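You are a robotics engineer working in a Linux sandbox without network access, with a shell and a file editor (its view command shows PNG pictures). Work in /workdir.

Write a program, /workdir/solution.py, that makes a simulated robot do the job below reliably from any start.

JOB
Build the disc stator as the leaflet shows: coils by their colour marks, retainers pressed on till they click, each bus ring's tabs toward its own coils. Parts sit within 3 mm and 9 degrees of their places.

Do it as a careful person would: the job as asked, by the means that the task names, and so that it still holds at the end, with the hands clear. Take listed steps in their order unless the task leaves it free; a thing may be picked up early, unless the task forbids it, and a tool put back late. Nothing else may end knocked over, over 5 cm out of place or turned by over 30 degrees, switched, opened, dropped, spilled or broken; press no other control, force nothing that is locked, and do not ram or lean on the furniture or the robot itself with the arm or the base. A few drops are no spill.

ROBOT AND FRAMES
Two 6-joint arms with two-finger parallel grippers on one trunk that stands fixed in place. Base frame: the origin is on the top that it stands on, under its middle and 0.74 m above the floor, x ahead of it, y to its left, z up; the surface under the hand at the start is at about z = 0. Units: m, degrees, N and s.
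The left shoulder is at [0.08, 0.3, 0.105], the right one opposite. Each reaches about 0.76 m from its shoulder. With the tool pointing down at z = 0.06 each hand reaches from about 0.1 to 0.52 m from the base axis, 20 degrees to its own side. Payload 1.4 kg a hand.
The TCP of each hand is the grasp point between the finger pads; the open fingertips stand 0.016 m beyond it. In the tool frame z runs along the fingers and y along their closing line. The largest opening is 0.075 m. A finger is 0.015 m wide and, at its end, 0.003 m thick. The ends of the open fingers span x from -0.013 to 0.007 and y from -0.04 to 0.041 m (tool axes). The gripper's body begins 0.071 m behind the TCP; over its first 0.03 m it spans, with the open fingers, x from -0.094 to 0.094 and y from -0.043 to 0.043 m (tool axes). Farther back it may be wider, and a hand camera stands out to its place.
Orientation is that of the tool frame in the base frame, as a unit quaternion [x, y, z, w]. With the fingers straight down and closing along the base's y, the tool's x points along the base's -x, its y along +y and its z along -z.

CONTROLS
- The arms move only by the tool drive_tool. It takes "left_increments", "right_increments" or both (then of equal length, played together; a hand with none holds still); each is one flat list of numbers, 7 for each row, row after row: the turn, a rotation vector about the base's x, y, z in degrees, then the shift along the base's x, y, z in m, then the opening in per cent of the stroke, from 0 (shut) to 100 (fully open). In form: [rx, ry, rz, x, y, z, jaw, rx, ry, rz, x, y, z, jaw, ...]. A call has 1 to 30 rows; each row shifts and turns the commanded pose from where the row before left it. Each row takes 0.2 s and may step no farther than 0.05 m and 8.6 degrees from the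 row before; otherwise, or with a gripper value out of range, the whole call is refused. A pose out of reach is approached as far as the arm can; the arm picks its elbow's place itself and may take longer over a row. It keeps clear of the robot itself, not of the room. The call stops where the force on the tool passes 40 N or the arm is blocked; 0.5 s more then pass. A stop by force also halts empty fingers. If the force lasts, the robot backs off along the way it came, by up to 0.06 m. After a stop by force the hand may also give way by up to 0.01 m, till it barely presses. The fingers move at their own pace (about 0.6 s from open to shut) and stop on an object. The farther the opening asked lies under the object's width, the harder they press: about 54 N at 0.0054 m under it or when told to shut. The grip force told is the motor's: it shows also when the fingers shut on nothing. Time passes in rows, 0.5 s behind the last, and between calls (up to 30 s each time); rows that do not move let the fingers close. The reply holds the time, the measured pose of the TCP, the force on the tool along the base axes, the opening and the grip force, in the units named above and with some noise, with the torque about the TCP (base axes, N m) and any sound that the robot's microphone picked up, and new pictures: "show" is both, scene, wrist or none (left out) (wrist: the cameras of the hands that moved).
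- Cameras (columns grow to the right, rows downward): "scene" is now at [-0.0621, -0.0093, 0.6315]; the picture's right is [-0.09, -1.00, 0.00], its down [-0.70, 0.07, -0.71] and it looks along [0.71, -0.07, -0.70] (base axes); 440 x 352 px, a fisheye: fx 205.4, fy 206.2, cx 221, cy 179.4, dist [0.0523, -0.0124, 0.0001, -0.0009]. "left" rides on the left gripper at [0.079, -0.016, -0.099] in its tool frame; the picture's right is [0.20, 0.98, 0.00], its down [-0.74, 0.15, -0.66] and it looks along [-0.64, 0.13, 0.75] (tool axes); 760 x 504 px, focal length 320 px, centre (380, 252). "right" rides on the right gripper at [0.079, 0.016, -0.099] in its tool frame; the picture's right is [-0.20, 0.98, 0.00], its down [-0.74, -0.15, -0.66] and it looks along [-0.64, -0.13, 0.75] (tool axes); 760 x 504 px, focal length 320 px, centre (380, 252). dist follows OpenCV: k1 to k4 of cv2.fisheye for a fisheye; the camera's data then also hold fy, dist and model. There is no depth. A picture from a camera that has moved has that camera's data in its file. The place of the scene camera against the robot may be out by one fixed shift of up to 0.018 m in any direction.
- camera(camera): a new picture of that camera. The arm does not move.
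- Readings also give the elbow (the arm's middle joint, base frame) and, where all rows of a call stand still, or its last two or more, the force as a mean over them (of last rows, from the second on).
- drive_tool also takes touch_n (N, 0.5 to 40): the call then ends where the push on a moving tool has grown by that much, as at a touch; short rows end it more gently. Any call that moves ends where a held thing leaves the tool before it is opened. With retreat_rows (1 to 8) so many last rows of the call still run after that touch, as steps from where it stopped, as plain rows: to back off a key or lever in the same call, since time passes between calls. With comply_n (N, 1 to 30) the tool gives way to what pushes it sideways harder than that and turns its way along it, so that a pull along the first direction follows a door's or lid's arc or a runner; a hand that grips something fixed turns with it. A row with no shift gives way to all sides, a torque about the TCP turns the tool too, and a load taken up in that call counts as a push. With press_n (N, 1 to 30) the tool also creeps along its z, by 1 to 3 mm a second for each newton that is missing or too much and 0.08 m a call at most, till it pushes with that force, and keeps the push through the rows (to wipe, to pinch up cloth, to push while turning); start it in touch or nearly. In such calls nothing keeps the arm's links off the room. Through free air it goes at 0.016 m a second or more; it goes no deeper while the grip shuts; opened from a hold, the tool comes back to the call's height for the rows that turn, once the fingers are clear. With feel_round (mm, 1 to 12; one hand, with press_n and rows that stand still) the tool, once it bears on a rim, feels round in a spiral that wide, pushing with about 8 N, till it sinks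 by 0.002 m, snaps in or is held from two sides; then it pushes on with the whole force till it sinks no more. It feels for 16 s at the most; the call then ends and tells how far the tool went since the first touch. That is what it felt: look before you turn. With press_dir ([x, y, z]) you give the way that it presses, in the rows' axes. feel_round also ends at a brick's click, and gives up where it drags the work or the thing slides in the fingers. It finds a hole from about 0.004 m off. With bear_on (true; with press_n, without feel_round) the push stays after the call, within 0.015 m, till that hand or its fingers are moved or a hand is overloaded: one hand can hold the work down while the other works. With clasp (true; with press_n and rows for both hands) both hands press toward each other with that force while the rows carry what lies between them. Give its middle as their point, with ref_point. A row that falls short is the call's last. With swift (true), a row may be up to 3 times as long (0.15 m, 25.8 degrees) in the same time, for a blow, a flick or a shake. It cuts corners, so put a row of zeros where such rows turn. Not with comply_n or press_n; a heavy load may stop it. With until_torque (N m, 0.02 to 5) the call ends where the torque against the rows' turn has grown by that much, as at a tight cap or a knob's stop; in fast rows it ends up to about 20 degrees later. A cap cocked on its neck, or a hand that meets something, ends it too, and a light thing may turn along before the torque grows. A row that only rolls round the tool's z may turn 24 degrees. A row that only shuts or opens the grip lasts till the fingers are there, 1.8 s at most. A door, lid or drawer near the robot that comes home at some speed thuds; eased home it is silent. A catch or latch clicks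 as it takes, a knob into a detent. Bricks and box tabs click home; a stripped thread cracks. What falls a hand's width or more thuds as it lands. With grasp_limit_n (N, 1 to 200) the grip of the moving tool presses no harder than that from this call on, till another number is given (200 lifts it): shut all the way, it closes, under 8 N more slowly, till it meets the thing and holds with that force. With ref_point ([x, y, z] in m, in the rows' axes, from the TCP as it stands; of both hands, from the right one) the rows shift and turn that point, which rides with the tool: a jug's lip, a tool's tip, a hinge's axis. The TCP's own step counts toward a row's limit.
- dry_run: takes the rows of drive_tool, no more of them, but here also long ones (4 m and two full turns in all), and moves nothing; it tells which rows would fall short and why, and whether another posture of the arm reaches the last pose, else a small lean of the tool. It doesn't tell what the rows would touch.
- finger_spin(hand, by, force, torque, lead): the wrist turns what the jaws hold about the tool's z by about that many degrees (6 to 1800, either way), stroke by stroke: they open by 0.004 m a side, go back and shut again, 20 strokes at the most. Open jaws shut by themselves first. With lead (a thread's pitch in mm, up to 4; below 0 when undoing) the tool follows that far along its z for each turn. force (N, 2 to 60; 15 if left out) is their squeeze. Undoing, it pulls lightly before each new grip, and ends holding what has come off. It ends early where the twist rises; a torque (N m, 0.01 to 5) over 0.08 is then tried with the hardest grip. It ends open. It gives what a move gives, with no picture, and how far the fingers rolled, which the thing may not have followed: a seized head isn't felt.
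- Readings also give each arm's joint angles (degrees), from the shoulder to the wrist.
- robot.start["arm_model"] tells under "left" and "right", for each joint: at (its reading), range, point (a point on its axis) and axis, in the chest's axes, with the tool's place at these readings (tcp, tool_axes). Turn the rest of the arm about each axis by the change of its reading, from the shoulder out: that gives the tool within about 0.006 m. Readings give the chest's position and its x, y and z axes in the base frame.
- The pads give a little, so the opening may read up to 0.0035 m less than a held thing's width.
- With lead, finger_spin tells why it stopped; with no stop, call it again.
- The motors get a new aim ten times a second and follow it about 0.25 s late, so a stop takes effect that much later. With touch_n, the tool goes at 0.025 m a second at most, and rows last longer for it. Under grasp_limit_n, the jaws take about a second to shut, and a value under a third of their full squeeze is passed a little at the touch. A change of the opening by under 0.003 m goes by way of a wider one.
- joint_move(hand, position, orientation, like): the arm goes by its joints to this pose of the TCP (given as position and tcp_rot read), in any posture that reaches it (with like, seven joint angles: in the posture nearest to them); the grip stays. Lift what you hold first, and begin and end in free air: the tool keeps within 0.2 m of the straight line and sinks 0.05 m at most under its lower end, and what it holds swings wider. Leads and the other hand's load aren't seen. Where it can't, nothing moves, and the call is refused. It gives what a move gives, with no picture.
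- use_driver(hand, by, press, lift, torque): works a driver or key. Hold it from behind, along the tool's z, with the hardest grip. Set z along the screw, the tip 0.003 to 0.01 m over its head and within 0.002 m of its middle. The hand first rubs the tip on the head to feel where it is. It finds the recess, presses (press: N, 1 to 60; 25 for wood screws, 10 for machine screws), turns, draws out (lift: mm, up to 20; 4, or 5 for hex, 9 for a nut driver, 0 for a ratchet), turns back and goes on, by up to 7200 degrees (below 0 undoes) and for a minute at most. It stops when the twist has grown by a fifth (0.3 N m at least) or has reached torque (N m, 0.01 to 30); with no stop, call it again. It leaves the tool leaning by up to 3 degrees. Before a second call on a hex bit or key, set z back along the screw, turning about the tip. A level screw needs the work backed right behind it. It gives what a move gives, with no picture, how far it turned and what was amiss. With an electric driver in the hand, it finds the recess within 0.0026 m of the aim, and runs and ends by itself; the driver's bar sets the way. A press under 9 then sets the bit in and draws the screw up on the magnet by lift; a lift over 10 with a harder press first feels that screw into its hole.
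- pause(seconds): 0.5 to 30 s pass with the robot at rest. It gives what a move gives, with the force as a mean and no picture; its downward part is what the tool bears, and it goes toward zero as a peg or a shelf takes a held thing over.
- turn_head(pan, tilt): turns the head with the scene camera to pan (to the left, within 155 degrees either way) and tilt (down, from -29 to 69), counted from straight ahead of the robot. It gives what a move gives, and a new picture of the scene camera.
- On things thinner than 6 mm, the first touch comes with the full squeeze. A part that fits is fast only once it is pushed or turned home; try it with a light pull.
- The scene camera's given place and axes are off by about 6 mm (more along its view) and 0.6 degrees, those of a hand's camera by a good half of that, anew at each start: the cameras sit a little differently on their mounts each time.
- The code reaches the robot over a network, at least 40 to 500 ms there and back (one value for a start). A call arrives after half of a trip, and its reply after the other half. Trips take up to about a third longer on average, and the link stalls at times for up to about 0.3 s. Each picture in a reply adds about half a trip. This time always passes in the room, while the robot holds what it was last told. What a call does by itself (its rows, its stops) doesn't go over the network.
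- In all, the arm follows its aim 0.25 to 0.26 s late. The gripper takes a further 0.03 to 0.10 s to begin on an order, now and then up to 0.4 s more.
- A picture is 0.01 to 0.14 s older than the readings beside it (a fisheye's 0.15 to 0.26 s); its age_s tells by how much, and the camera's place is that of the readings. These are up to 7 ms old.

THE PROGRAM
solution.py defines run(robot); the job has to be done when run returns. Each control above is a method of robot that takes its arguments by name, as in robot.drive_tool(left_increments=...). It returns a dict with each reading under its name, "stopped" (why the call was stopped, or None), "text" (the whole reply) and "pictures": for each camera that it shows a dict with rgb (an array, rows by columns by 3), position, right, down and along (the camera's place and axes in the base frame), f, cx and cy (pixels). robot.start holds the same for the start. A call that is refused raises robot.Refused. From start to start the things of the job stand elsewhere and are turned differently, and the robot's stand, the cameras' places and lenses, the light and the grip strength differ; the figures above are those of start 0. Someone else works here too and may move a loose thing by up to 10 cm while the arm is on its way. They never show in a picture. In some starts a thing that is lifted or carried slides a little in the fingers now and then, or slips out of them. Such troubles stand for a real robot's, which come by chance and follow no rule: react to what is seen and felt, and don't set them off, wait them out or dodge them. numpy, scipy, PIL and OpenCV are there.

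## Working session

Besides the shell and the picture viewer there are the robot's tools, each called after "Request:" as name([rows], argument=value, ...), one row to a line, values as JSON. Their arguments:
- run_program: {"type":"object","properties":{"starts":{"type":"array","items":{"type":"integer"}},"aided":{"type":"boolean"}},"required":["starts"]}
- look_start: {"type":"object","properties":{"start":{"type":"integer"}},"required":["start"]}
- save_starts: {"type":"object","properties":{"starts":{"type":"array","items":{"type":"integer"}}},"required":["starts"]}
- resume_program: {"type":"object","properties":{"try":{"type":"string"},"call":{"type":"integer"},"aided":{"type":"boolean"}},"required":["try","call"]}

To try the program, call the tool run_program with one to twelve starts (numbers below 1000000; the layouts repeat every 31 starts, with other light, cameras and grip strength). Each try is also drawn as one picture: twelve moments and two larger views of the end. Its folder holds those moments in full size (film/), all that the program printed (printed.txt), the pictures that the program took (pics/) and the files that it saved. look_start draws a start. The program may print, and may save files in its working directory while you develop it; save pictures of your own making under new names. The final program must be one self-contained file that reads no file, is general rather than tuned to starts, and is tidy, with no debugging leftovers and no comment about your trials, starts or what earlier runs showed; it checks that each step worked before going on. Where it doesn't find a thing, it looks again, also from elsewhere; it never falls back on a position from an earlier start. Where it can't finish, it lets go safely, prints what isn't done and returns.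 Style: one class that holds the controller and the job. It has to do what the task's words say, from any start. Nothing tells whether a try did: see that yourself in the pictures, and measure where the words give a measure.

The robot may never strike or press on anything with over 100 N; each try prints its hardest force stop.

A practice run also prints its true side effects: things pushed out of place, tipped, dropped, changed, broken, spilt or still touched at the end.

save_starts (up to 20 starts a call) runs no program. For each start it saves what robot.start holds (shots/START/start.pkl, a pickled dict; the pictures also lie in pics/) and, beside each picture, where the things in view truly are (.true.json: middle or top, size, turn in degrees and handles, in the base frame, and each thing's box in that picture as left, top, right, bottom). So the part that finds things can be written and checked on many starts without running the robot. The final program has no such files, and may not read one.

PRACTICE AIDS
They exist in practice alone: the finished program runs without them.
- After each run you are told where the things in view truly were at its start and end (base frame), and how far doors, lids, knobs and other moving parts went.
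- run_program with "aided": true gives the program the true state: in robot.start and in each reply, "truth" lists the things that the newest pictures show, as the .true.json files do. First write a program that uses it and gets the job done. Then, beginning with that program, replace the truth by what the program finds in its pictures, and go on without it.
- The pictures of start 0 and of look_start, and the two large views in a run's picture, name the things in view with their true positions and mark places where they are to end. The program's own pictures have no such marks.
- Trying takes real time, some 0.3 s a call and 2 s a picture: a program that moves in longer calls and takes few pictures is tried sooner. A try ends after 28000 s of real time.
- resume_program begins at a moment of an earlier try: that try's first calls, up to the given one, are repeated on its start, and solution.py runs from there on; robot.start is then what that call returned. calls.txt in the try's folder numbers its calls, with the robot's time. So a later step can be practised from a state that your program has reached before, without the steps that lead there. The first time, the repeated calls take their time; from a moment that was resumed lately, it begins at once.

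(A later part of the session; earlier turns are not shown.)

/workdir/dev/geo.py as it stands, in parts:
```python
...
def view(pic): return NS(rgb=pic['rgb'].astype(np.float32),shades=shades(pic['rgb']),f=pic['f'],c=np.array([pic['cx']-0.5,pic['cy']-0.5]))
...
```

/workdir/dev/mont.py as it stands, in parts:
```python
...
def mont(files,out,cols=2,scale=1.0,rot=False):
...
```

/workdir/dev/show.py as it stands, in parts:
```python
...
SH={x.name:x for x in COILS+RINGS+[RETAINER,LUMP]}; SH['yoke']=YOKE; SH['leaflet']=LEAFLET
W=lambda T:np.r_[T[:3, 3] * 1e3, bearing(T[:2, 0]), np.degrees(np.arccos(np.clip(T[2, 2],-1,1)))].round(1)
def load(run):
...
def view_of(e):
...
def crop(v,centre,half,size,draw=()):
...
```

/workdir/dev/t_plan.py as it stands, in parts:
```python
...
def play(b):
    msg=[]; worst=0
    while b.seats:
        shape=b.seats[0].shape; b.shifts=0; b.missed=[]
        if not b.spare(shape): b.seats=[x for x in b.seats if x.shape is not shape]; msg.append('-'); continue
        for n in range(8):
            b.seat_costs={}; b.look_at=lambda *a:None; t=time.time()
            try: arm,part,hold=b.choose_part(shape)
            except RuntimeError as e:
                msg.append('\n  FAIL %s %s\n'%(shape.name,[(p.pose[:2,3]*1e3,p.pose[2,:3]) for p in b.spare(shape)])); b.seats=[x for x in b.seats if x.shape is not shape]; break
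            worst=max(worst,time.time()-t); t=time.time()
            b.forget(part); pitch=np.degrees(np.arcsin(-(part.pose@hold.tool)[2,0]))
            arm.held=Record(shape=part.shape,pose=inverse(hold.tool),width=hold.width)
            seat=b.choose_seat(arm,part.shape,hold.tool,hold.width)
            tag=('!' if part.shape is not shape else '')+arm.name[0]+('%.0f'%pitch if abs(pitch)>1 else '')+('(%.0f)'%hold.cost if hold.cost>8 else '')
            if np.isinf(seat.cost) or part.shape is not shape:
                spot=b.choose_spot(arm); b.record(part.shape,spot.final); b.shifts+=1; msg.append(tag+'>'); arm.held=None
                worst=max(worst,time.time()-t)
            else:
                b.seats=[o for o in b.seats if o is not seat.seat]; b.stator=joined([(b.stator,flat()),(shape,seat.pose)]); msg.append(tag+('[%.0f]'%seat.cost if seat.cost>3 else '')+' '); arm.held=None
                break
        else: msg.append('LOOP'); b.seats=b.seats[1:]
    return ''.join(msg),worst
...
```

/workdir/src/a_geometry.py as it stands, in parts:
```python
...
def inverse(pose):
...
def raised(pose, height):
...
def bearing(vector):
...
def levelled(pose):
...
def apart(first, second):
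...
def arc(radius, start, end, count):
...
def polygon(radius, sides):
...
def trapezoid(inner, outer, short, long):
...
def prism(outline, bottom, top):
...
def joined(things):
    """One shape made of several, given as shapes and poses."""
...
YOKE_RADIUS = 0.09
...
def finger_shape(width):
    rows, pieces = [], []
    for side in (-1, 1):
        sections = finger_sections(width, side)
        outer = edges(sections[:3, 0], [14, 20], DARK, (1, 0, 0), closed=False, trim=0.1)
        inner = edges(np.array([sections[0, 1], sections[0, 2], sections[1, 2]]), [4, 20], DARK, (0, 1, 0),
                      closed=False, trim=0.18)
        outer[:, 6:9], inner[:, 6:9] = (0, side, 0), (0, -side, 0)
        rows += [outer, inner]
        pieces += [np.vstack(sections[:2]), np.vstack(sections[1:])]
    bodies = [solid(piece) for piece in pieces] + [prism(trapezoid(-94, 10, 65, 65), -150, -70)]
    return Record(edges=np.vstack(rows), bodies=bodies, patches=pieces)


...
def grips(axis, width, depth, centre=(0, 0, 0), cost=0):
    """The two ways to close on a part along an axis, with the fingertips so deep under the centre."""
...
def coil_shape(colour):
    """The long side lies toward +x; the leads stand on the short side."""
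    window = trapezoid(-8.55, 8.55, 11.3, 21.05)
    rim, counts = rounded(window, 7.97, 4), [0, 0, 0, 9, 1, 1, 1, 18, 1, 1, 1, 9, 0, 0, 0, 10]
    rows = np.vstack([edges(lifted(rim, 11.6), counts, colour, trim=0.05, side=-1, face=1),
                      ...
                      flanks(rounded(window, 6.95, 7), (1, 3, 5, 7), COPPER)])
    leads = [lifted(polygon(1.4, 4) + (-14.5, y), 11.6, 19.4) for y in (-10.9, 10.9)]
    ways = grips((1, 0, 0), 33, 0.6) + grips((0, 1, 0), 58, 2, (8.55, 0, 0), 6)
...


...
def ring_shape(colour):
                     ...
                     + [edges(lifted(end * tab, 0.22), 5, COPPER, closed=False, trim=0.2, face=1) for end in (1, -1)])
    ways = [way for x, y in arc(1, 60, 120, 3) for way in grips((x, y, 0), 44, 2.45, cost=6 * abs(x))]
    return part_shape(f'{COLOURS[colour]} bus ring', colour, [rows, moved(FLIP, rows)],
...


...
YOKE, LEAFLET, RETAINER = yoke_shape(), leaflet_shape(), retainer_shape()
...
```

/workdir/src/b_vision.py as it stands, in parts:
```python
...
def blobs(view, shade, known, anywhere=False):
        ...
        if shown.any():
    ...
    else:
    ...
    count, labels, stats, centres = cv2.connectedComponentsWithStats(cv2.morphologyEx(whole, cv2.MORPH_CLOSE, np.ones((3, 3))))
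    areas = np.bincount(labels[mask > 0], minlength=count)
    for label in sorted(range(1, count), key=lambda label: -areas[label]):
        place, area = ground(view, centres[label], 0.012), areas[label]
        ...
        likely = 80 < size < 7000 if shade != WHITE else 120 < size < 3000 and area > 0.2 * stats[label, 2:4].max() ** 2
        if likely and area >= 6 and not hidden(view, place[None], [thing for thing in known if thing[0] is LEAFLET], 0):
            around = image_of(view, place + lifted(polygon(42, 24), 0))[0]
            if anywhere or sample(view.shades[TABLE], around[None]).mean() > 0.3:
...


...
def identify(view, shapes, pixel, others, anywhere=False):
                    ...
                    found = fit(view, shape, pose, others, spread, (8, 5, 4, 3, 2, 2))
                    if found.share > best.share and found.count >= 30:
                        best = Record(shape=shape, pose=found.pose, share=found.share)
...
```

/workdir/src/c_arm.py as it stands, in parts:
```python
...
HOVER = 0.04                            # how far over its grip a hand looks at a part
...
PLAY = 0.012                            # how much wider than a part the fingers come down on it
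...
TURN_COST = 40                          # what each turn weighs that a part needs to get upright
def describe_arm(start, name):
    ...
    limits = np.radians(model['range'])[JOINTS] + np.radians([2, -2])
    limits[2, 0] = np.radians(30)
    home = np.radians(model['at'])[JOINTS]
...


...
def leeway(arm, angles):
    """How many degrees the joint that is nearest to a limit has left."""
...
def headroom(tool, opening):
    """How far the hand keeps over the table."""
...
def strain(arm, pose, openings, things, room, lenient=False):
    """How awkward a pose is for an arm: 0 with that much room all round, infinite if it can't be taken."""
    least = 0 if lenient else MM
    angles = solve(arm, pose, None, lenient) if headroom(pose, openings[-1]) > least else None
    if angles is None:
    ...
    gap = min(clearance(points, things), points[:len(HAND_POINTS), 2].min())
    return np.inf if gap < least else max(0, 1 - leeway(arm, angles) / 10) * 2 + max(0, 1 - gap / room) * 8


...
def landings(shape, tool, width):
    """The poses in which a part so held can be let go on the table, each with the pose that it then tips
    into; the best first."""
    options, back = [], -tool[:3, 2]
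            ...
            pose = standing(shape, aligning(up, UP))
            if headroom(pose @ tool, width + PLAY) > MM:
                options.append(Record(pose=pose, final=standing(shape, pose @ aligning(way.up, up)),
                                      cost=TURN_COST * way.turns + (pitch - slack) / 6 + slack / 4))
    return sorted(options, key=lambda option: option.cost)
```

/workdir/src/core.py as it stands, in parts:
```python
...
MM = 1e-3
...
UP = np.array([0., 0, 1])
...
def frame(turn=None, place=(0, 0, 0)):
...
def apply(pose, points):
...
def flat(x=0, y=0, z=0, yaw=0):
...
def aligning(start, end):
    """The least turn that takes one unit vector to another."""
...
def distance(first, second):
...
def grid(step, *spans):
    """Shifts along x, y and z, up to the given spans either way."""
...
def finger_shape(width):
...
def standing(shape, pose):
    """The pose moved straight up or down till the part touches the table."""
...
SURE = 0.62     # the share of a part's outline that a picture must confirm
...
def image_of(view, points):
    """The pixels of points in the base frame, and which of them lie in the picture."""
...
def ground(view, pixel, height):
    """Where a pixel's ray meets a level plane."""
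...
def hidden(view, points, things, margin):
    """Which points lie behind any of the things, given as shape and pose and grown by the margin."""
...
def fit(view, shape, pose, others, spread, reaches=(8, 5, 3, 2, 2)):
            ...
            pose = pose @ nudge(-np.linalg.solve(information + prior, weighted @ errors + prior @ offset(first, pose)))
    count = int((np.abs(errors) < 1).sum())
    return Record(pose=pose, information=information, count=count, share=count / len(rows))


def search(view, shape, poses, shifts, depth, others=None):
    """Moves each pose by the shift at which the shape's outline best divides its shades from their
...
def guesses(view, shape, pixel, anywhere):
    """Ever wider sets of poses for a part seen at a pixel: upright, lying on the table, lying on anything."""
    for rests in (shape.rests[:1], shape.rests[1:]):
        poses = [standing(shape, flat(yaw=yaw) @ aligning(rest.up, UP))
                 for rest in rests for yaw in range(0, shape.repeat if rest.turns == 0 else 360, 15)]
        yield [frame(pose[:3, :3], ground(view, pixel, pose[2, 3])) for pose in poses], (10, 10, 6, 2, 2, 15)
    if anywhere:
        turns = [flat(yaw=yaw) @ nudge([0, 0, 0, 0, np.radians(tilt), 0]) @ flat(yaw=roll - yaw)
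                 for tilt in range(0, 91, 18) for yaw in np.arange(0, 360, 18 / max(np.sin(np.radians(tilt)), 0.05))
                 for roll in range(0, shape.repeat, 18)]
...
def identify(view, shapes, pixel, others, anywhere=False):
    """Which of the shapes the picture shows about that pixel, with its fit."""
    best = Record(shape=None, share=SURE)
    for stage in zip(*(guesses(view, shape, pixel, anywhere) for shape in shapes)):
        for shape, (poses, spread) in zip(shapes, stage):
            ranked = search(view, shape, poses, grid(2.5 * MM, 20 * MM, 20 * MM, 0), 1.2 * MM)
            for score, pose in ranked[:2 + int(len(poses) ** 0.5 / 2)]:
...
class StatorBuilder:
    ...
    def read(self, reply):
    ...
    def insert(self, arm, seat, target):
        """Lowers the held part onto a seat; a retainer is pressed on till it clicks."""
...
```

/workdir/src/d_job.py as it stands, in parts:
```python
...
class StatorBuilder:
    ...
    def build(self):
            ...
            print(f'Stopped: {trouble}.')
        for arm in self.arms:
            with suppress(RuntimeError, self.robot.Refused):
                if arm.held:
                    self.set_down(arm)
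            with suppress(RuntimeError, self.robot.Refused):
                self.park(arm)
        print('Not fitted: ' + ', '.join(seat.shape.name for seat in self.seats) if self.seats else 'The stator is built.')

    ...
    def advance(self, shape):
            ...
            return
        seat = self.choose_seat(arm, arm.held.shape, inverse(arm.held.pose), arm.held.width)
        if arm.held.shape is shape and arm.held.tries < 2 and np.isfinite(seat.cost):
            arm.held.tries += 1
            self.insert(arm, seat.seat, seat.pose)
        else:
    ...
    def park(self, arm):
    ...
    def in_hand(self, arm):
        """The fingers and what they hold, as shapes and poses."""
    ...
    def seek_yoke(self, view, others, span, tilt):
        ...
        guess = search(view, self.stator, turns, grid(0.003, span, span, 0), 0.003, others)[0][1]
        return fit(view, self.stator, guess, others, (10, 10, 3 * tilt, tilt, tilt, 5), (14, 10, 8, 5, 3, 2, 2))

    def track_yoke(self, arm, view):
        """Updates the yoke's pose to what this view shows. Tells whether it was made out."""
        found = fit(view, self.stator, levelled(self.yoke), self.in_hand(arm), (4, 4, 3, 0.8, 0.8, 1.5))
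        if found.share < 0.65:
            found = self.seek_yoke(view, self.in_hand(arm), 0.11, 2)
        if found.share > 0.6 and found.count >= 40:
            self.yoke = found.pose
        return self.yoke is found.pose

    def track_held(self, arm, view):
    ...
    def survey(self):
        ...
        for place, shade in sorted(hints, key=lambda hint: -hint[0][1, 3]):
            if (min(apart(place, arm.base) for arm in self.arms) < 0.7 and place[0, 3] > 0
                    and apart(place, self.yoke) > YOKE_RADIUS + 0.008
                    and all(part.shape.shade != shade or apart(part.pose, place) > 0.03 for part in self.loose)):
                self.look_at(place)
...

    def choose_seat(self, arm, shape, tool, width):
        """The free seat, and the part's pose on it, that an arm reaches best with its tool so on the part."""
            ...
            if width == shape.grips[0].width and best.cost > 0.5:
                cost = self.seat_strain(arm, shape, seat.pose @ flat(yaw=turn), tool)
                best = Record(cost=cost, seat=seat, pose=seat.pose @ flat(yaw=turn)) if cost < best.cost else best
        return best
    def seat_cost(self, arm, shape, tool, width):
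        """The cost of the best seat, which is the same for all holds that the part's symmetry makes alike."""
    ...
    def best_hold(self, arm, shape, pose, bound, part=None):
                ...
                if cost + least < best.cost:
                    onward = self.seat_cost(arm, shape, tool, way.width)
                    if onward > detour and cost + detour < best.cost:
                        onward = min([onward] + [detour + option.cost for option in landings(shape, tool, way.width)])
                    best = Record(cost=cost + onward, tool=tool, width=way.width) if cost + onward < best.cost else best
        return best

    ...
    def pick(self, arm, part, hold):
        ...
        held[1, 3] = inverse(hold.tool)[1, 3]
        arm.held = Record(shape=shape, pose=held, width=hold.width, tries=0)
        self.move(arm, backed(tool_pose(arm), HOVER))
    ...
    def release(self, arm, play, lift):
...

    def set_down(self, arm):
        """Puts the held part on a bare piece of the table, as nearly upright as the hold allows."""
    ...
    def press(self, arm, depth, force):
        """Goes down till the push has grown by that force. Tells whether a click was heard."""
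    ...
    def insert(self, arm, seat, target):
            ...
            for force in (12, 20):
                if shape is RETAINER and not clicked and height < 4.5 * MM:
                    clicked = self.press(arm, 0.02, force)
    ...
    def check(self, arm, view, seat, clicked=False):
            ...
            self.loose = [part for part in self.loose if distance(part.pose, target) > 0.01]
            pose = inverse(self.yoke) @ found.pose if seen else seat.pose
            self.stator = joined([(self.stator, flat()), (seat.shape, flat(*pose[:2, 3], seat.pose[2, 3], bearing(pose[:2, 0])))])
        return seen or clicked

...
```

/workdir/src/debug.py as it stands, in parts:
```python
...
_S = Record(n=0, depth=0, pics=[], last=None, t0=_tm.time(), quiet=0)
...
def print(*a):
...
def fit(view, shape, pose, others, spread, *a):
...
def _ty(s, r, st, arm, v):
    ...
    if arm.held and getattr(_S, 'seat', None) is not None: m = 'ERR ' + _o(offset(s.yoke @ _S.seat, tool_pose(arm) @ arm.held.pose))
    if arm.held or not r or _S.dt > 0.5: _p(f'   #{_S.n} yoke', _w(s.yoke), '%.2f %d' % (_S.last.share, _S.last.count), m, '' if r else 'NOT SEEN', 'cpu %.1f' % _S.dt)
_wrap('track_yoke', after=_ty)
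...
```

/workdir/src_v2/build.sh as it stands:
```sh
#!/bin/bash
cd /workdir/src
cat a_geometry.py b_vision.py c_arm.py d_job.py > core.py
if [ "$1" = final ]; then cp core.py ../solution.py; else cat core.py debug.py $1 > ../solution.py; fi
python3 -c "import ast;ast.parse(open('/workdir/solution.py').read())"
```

View /workdir/view/a.png

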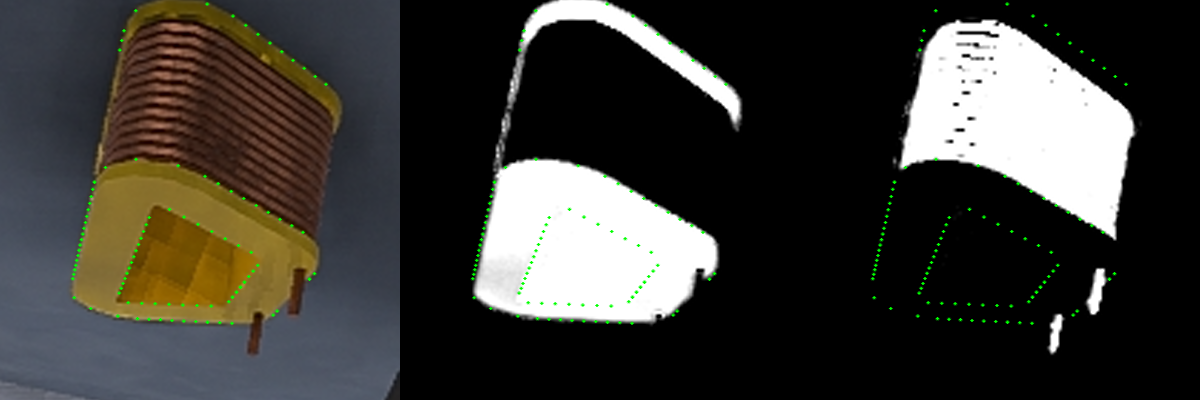

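```bash
cd /workdir/src; cp -r /workdir/src /workdir/src_v3; python3 - <<'E'
import re
def sub(f,a,b,n=1):
    s=open(f).read(); assert s.count(a)>=1,(f,a); assert n is None or s.count(a)==n,(f,a,s.count(a)); open(f,'w').write(s.replace(a,b))
# vision
sub('b_vision.py',"count = int((np.abs(errors) < 1).sum())","count = int((np.abs(errors) < reach / 2).sum())")
sub('b_vision.py','''    """Ever wider sets of poses for a part seen at a pixel: upright, lying on the table, lying on anything."""
    for rests in (shape.rests[:1], shape.rests[1:]):
        poses = [standing(shape, flat(yaw=yaw) @ aligning(rest.up, UP))
                 for rest in rests for yaw in range(0, shape.repeat if rest.turns == 0 else 360, 15)]
        yield [frame(pose[:3, :3], ground(view, pixel, pose[2, 3])) for pose in poses], (10, 10, 6, 2, 2, 15)
''','''    """Ever wider sets of poses for a part seen at a pixel: upright, lying on the table, lying on anything.
    A stretched arm sags, so that the table may seem higher."""
    for rests in (shape.rests[:1], shape.rests[1:]):
        poses = [standing(shape, flat(yaw=yaw) @ aligning(rest.up, UP))
                 for rest in rests for yaw in range(0, shape.repeat if rest.turns == 0 else 360, 15)]
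        yield [frame(pose[:3, :3], ground(view, pixel, pose[2, 3] + sag))
               for pose in poses for sag in (0, 0.011)], (10, 10, 6, 2, 2, 15)
''')
sub('b_vision.py','''    best = Record(shape=None, share=SURE)
''','''    best, ray = Record(shape=None, share=SURE), ground(view, pixel, 0) - view.pose[:3, 3]
    shifts = apply(aligning(UP, ray / np.linalg.norm(ray)), grid(2.5 * MM, 18 * MM, 18 * MM, 0))
''')
sub('b_vision.py',"search(view, shape, poses, grid(2.5 * MM, 20 * MM, 20 * MM, 0), 1.2 * MM)","search(view, shape, poses, shifts, 1.2 * MM)")
E
cp b_vision.py /tmp/bv_new.py; ./build.sh; cd ..; cat > dev/t_id2.py <<'E'
import sys; sys.path.insert(0,'/workdir/dev')
from show import *
old={}; exec(open('/workdir/src_v3/core.py').read(),old)
g=np.random.default_rng(0); res=[]; T=[0,0]
for run in sys.argv[1:]:
  L=load(run)
  for n,e in list(L.items()):
    P=[(a,p) for a,p in e.get('after',[]) if a!='unknown thing' and p[2,2]>.99]
    if not P: continue
    v=view_of(e); p0=v.pose
    for a,p in P:
        ray=p[:3,3]-p0[:3,3]; el=np.degrees(np.arcsin(-ray[2]/np.linalg.norm(ray)))
        if el>45 and g.random()>0.1 or np.linalg.norm(ray)>0.25: continue
        d=g.normal(size=3)*[4,4,0]*MM; d[2]=g.uniform(-6,16)*MM-(p[2,3]-SH[a].half); D=frame(place=d); v.pose=D@p0
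        F=[(finger_shape(e['width']),D@e['tool'])]
        px=image_of(v,(D@p)[None,:3,3]+g.normal(size=3)*4*MM)[0][0]
        r=[]
        for k,f in enumerate((old['identify'],identify)):
            t=time.time(); r.append(f(v,[SH[a]],px,F)); T[k]+=time.time()-t
        ok=[bool(x.shape) and distance(x.pose,D@p)<0.012 and abs(x.pose[2,2])>.98 for x in r]; res.append([el]+ok)
        if not ok[1]: print(run,n,a,'el %.0f dist %.0f'%(el,np.linalg.norm(ray)*1e3),d*1e3,ok,[round(x.share,2) for x in r])
res=np.array(res); print(len(res),res[:,1:].mean(0),res[res[:,0]<35,1:].mean(0),T)
E
(python3 dev/t_id2.py 017_start13 017_start14 > /tmp/a.txt &  python3 dev/t_id2.py 017_start12 017_start2 > /tmp/b.txt; wait); cat /tmp/a.txt /tmp/b.txt
```

```text
81 [0.88 1.  ] [0.73 1.  ] [8.55440878868103, 9.276089429855347]
68 [0.84 1.  ] [0.78 1.  ] [10.716301202774048, 11.248002290725708]
```

```bash
cd /workdir; cat > /tmp/t.py <<'E'
import sys; sys.path.insert(0,'/workdir/dev')
from show import *
out=[]
for run,n,xy in (('12',51,(561,363)),('13',43,(526,370)),('13',145,(535,364)),('13',156,(525,371)),('14',34,(569,268)),('2',277,(258,88)),('2',297,(286,20)),('2',479,(-85,-168))):
    e=load('017_start'+run)[n]; v=view_of(e)
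    s,c,_,q=max((s,c,i,q) for i,(a,p,q,s,c) in enumerate(e['log']) if a=='retainer' and np.linalg.norm(q[:2,3]*1e3-xy)<4)
    print(run,n,round(s,2),c,W(q),W(e['leaflet']),np.linalg.norm(q[:3,3]-v.pose[:3,3]))
    im=crop(v,q[:3,3],60,300,[(RETAINER,q,(255,0,255)),(LEAFLET,e['leaflet'],(0,255,0))]); out.append(im)
mont(out,'/workdir/view/a.png',4)
out=[]
for run,n in (('12',363),('13',115),('14',245),('2',201)):
    e=load('017_start'+run)[n]; v=view_of(e); im=v.rgb.astype(np.uint8).copy()
    px=np.stack(np.meshgrid(np.arange(0,760,5),np.arange(0,504,5)),-1).reshape(-1,2)
    pts=apply(v.pose,np.c_[(px-v.centre)/v.focal,np.ones(len(px))]*0.3)
    for u in px[hidden(v,pts,[(finger_shape(e['width']),e['tool'])],MM)]: im[u[1],u[0]]=(0,255,0)
    out.append(im)
mont(out,'/workdir/view/b.png',2)
E
python3 /tmp/t.py
```

```text
12 51 0.65 36 [561.  363.   13.2  -4.3  89.2] [537.2 166.8   0.   -6.2   0. ] 0.24456209531674683
13 43 0.82 40 [526.3 370.7  14.5 -11.3  89.6] [509.3 172.2   0.   -5.1   0. ] 0.24859369609618148
13 145 0.71 37 [ 535.9  364.6    6.3 -135.   179.4] [509.3 172.2   0.   -5.1   0. ] 0.3654838607133634
13 156 0.81 35 [525.3 371.5  13.4 172.7  89.4] [509.3 172.2   0.   -5.1   0. ] 0.30938023135951626
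14 34 0.66 39 [569.1 268.8   7.7  -1.1   0.3] [572.  65.   0.   2.   0.] 0.38193896424175233
2 277 0.73 37 [258.8  88.3  28.  -13.5  67.2] [547.7  87.8   0.    5.    0. ] 0.21795271459018
2 297 0.64 44 [286.8  20.9  26.  -18.7  73.1] [549.1  83.7   0.    6.1   0. ] 0.21193528661810013
2 479 0.83 38 [ -85.6 -168.6   14.7   97.9   90.9] [553.4  75.5   0.    6.5   0. ] 0.29067704614352513
```

View /workdir/view/a.png

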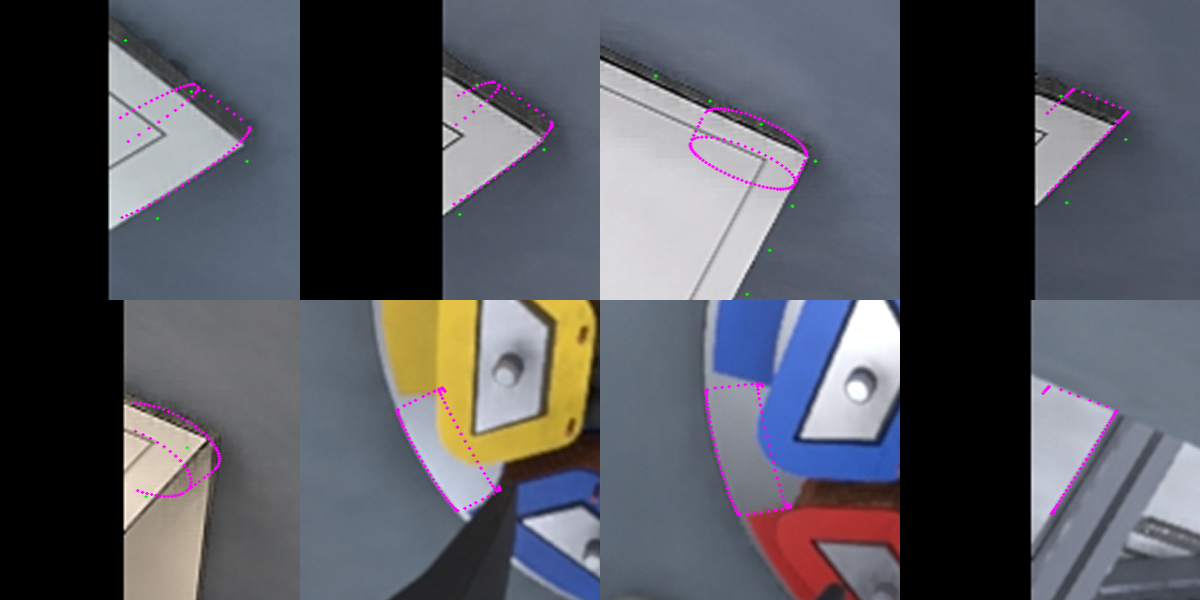

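View /workdir/view/b.png

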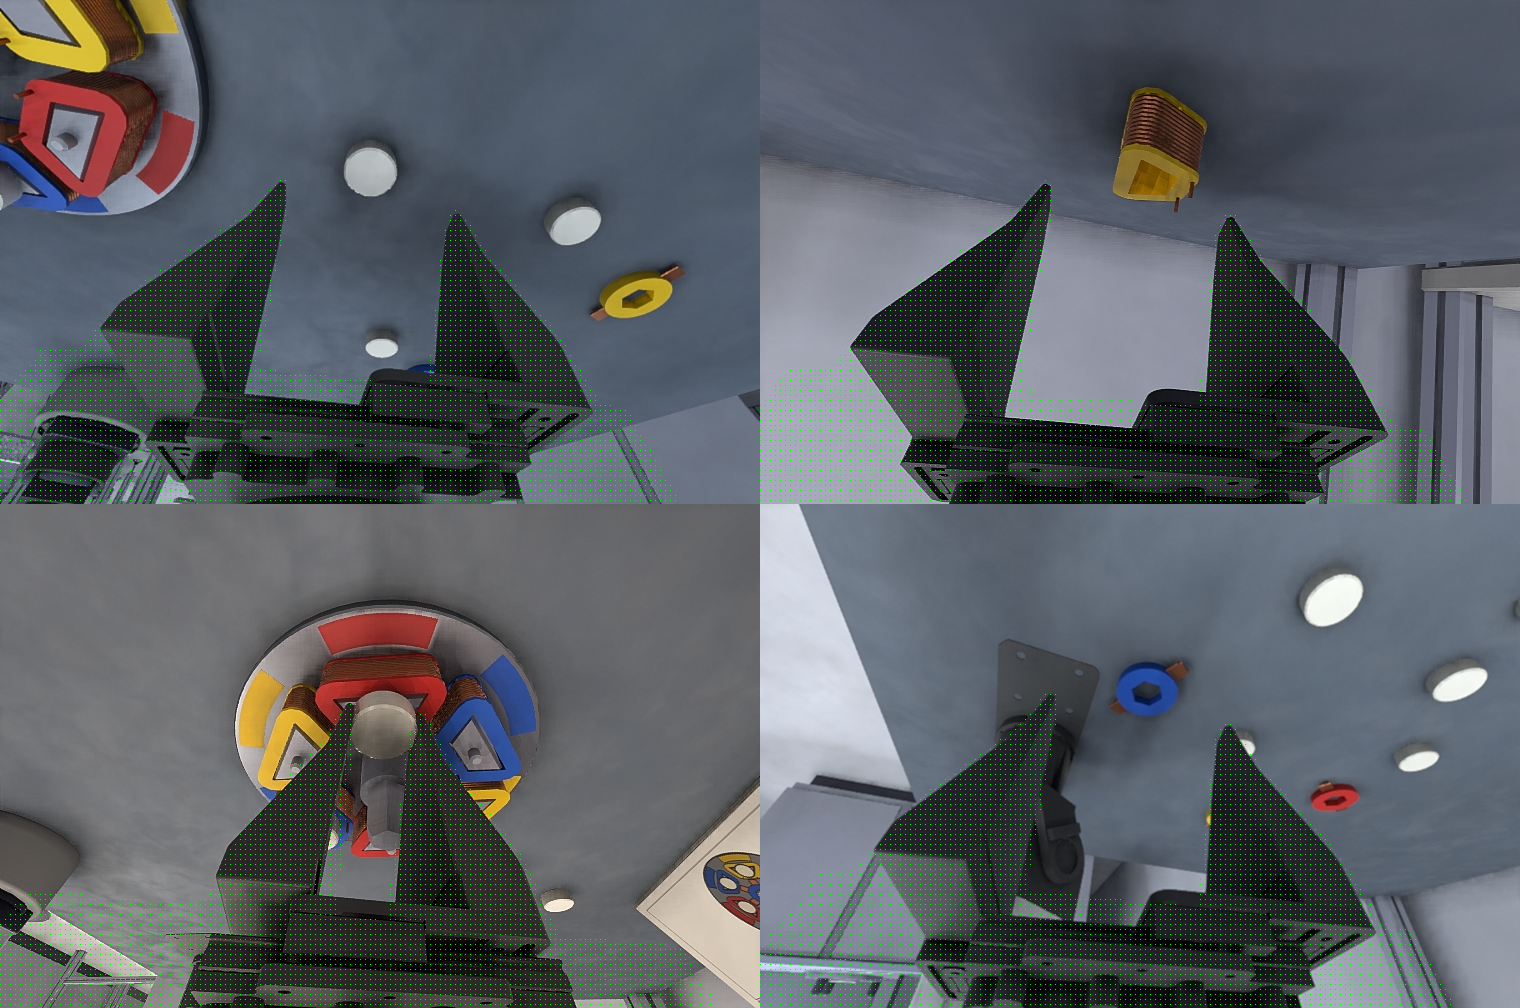

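```bash
cd /workdir/src; cat > /tmp/sub.py <<'E'
def sub(f,a,b,n=1):
    f='/workdir/src/'+f; s=open(f).read(); assert s.count(a)>=1,(f,a); assert n is None or s.count(a)==n,(f,a,s.count(a)); open(f,'w').write(s.replace(a,b))
E
python3 - <<'E'
exec(open('/tmp/sub.py').read())
sub('a_geometry.py',"prism(trapezoid(-94, 10, 65, 65), -150, -70)","prism(trapezoid(-94, 10, 65, 65), -150, -65)")
sub('a_geometry.py',"polygon(1.4, 4) + (-14.5, y)","polygon(2.6, 4) + (-14.5, y)")
sub('a_geometry.py',"for x, y in arc(1, 60, 120, 3) for way in grips((x, y, 0), 44, 2.45, cost=6 * abs(x))]","for x, y in arc(1, 36, 144, 5) for way in grips((x, y, 0), 44, 1.95, cost=12 * x * x)]")
sub('b_vision.py',"found.count >= 30:","found.count >= 48:")
sub('b_vision.py','''        if likely and area >= 6 and not hidden(view, place[None], [thing for thing in known if thing[0] is LEAFLET], 0):
''','''        if likely and area >= 6 and place[0] > 0 and not hidden(view, place[None], leaflet, 0 if anywhere else 0.01):
''')
sub('b_vision.py','''    areas = np.bincount(labels[mask > 0], minlength=count)
''','''    areas, leaflet = np.bincount(labels[mask > 0], minlength=count), [thing for thing in known if thing[0] is LEAFLET]
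''')
# arm
sub('c_arm.py',"limits[2, 0] = np.radians(30)","limits[2, 0] = np.radians(18)")
sub('c_arm.py','''    least = 0 if lenient else MM
''','''    least = -1.5 * MM if lenient else MM
''')
sub('c_arm.py','''    return np.inf if gap < least else max(0, 1 - leeway(arm, angles) / 10) * 2 + max(0, 1 - gap / room) * 8
''','''    shortfalls = 1 - np.array([leeway(arm, angles) / 10, np.degrees(angles[2]) / 40, gap / room])
    return np.inf if gap < least else np.maximum(shortfalls, 0) @ (2, 8, 8)
''')
sub('c_arm.py','''    into; the best first."""''','''    into; the best first. The last resort is to let go with the fingers straight down."""''')
sub('c_arm.py','''            if headroom(pose @ tool, width + PLAY) > MM:
                options.append(Record(pose=pose, final=standing(shape, pose @ aligning(way.up, up)),
                                      cost=TURN_COST * way.turns + (pitch - slack) / 6 + slack / 4))
''','''            fall = max(0, 1.1 * MM - headroom(pose @ tool, width + PLAY))
            if fall < 3.5 * MM or way.turns == 3:
                options.append(Record(pose=raised(pose, fall), final=standing(shape, pose @ aligning(way.up, up)),
                                      cost=TURN_COST * way.turns + (pitch - slack) / 6 + slack / 4 + 3 * fall / MM))
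''')
# job
sub('d_job.py','''        for arm in self.arms:
            with suppress(RuntimeError, self.robot.Refused):
                if arm.held:
                    self.set_down(arm)
            with suppress(RuntimeError, self.robot.Refused):
                self.park(arm)
''','''        for action, arm in product((self.set_down, self.set_down, self.let_go, self.park), self.arms):
            if arm.held or action == self.park:
                with suppress(RuntimeError, self.robot.Refused):
                    action(arm)
''')
sub('d_job.py','''        seat = self.choose_seat(arm, arm.held.shape, inverse(arm.held.pose), arm.held.width)
        if arm.held.shape is shape and arm.held.tries < 2 and np.isfinite(seat.cost):
            arm.held.tries += 1
''','''        seat = self.choose_seat(arm, arm.held.shape, inverse(arm.held.pose), arm.held.width, True)
        if arm.held.shape is shape and arm.held.tries and np.isfinite(seat.cost):
            arm.held.tries -= 1
''')
sub('d_job.py','''(10, 10, 3 * tilt, tilt, tilt, 5), (14, 10, 8, 5, 3, 2, 2))''','''(10, 10, 3 * tilt, tilt, tilt, 5), (14, 10, 8, 5, 3, 3))''')
sub('d_job.py','''        """Updates the yoke's pose to what this view shows. Tells whether it was made out."""
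        found = fit(view, self.stator, levelled(self.yoke), self.in_hand(arm), (4, 4, 3, 0.8, 0.8, 1.5))
        if found.share < 0.65:
            found = self.seek_yoke(view, self.in_hand(arm), 0.11, 2)
        if found.share > 0.6 and found.count >= 40:
            self.yoke = found.pose
        return self.yoke is found.pose
''','''        """Updates the yoke's pose to what this view shows. Tells whether it was made out. The parts on it
        help to find it, but they have play, so its own edges decide."""
        hand, bare = self.in_hand(arm), Record(edges=YOKE.edges, bodies=self.stator.bodies)
        found = fit(view, self.stator, levelled(self.yoke), hand, (4, 4, 3, 0.8, 0.8, 1.5), (8, 5, 3, 3))
        if found.share < 0.6:
            found = max(found, self.seek_yoke(view, hand, 0.11, 2), key=lambda entry: entry.share)
        if found.share < 0.5 or found.count < 40:
            return False
        self.yoke = fit(view, bare, found.pose, hand, (1, 1, 1, 0.4, 0.4, 0.4), (3, 2, 2)).pose
        return True
''')
sub('d_job.py','''            if (min(apart(place, arm.base) for arm in self.arms) < 0.7 and place[0, 3] > 0
                    and apart(place, self.yoke) > YOKE_RADIUS + 0.008
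''','''            if (min(apart(place, arm.base) for arm in self.arms) < 0.7 and apart(place, self.yoke) > YOKE_RADIUS + 0.008
''')
sub('d_job.py','''    def choose_seat(self, arm, shape, tool, width):''','''    def choose_seat(self, arm, shape, tool, width, lenient=False):''')
sub('d_job.py','''seat.pose @ flat(yaw=turn), tool)
''','''seat.pose @ flat(yaw=turn), tool, lenient)
''')
sub('d_job.py','''                    onward = self.seat_cost(arm, shape, tool, way.width)
                    if onward > detour and cost + detour < best.cost:
                        onward = min([onward] + [detour + option.cost for option in landings(shape, tool, way.width)])
                    best = Record(cost=cost + onward, tool=tool, width=way.width) if cost + onward < best.cost else best
''','''                    onward = direct = self.seat_cost(arm, shape, tool, way.width)
                    if direct > detour and cost + detour < best.cost:
                        onward = min(direct, detour + landings(shape, tool, way.width)[0].cost)
                    if cost + onward < best.cost:
                        best = Record(cost=cost + onward, tool=tool, width=way.width, direct=onward == direct)
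''')
sub('d_job.py',"width=hold.width, tries=0)","width=hold.width, tries=2 * hold.direct)")
sub('d_job.py','''    def set_down(self, arm):''','''    def let_go(self, arm):
        """Lowers the held part onto whatever lies below it."""
        self.press(arm, 0.2, 4)
        self.release(arm, PLAY, HOVER)

    def set_down(self, arm):''')
sub('d_job.py',"and not clicked and height < 4.5 * MM:","and not clicked and height < 5.5 * MM:")
sub('d_job.py','''            pose = inverse(self.yoke) @ found.pose if seen else seat.pose
            self.stator = joined([(self.stator, flat()), (seat.shape, flat(*pose[:2, 3], seat.pose[2, 3], bearing(pose[:2, 0])))])
''','''            self.stator = joined([(self.stator, flat()), (seat.shape, seat.pose)])
''')
sub('debug.py',"'%.2f %d' % (_S.last.share, _S.last.count), m,","'/'.join('%.2f %d' % l[3:] for l in v.log if l[0] == 'yoke'), m,")
sub('../dev/t_plan.py',"if np.isinf(seat.cost) or part","if not hold.direct or part")
E
./build.sh; cd ..; (for s in 1 2 3 4 5 6; do python3 dev/t_plan.py $s 0 "[12]"; done > /tmp/a.txt & for s in 7 8 9 10 11 12; do python3 dev/t_plan.py $s 0 "[12]"; done > /tmp/b.txt; wait); cat /tmp/a.txt /tmp/b.txt
```

```text
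12 l l(18)>l l l l l l l l l r12 r24(9)[3] r43(30)>l r(12)>l r24  13s worst 2.5
12 l l(18)>l l l l l l l l l l r12 r43(30)>l r(12)>l r24  12s worst 2.3
12 l l(18)>l l l l l l l l l r12 r24(9)[3] r43(29)>l r(12)>l r24  12s worst 2.2
12 l l(18)>l l l l l l l l l l r12 r43(29)>l r(12)>l r24  13s worst 2.5
12 l l(18)>l l l l l l l l l r12 r24(9)[3] r43(30)>l r(12)>l r24  13s worst 2.4
12 l l(18)>l l l l l l l l l r12 r24(9)[3] r43(30)>l r(12)>l r24  13s worst 2.4
12 l l(18)>l l l l l l l l l r12 r24(9)[3] r43(30)>l r(12)>l r24  13s worst 2.3
12 l l(18)>l l l l l l l l l r12 r24(9)[3] r43(30)>l r(12)>l r24  13s worst 2.3
12 l l(18)>l l l l l l l l l l12 r12 r43(30)>l r(12)>l r24  12s worst 2.3
12 l l(18)>l l l l l l l l l l12 r12 r43(29)>l r(12)>l r24  13s worst 2.5
12 l l(18)>l l l l l l l l l r12 r24(9)[3] r43(30)>l r(12)>l r24  14s worst 2.7
12 l l(18)>l l l l l l l l l r12 r24(9)[3] r43(30)>l r(12)>l r24  14s worst 2.6
```

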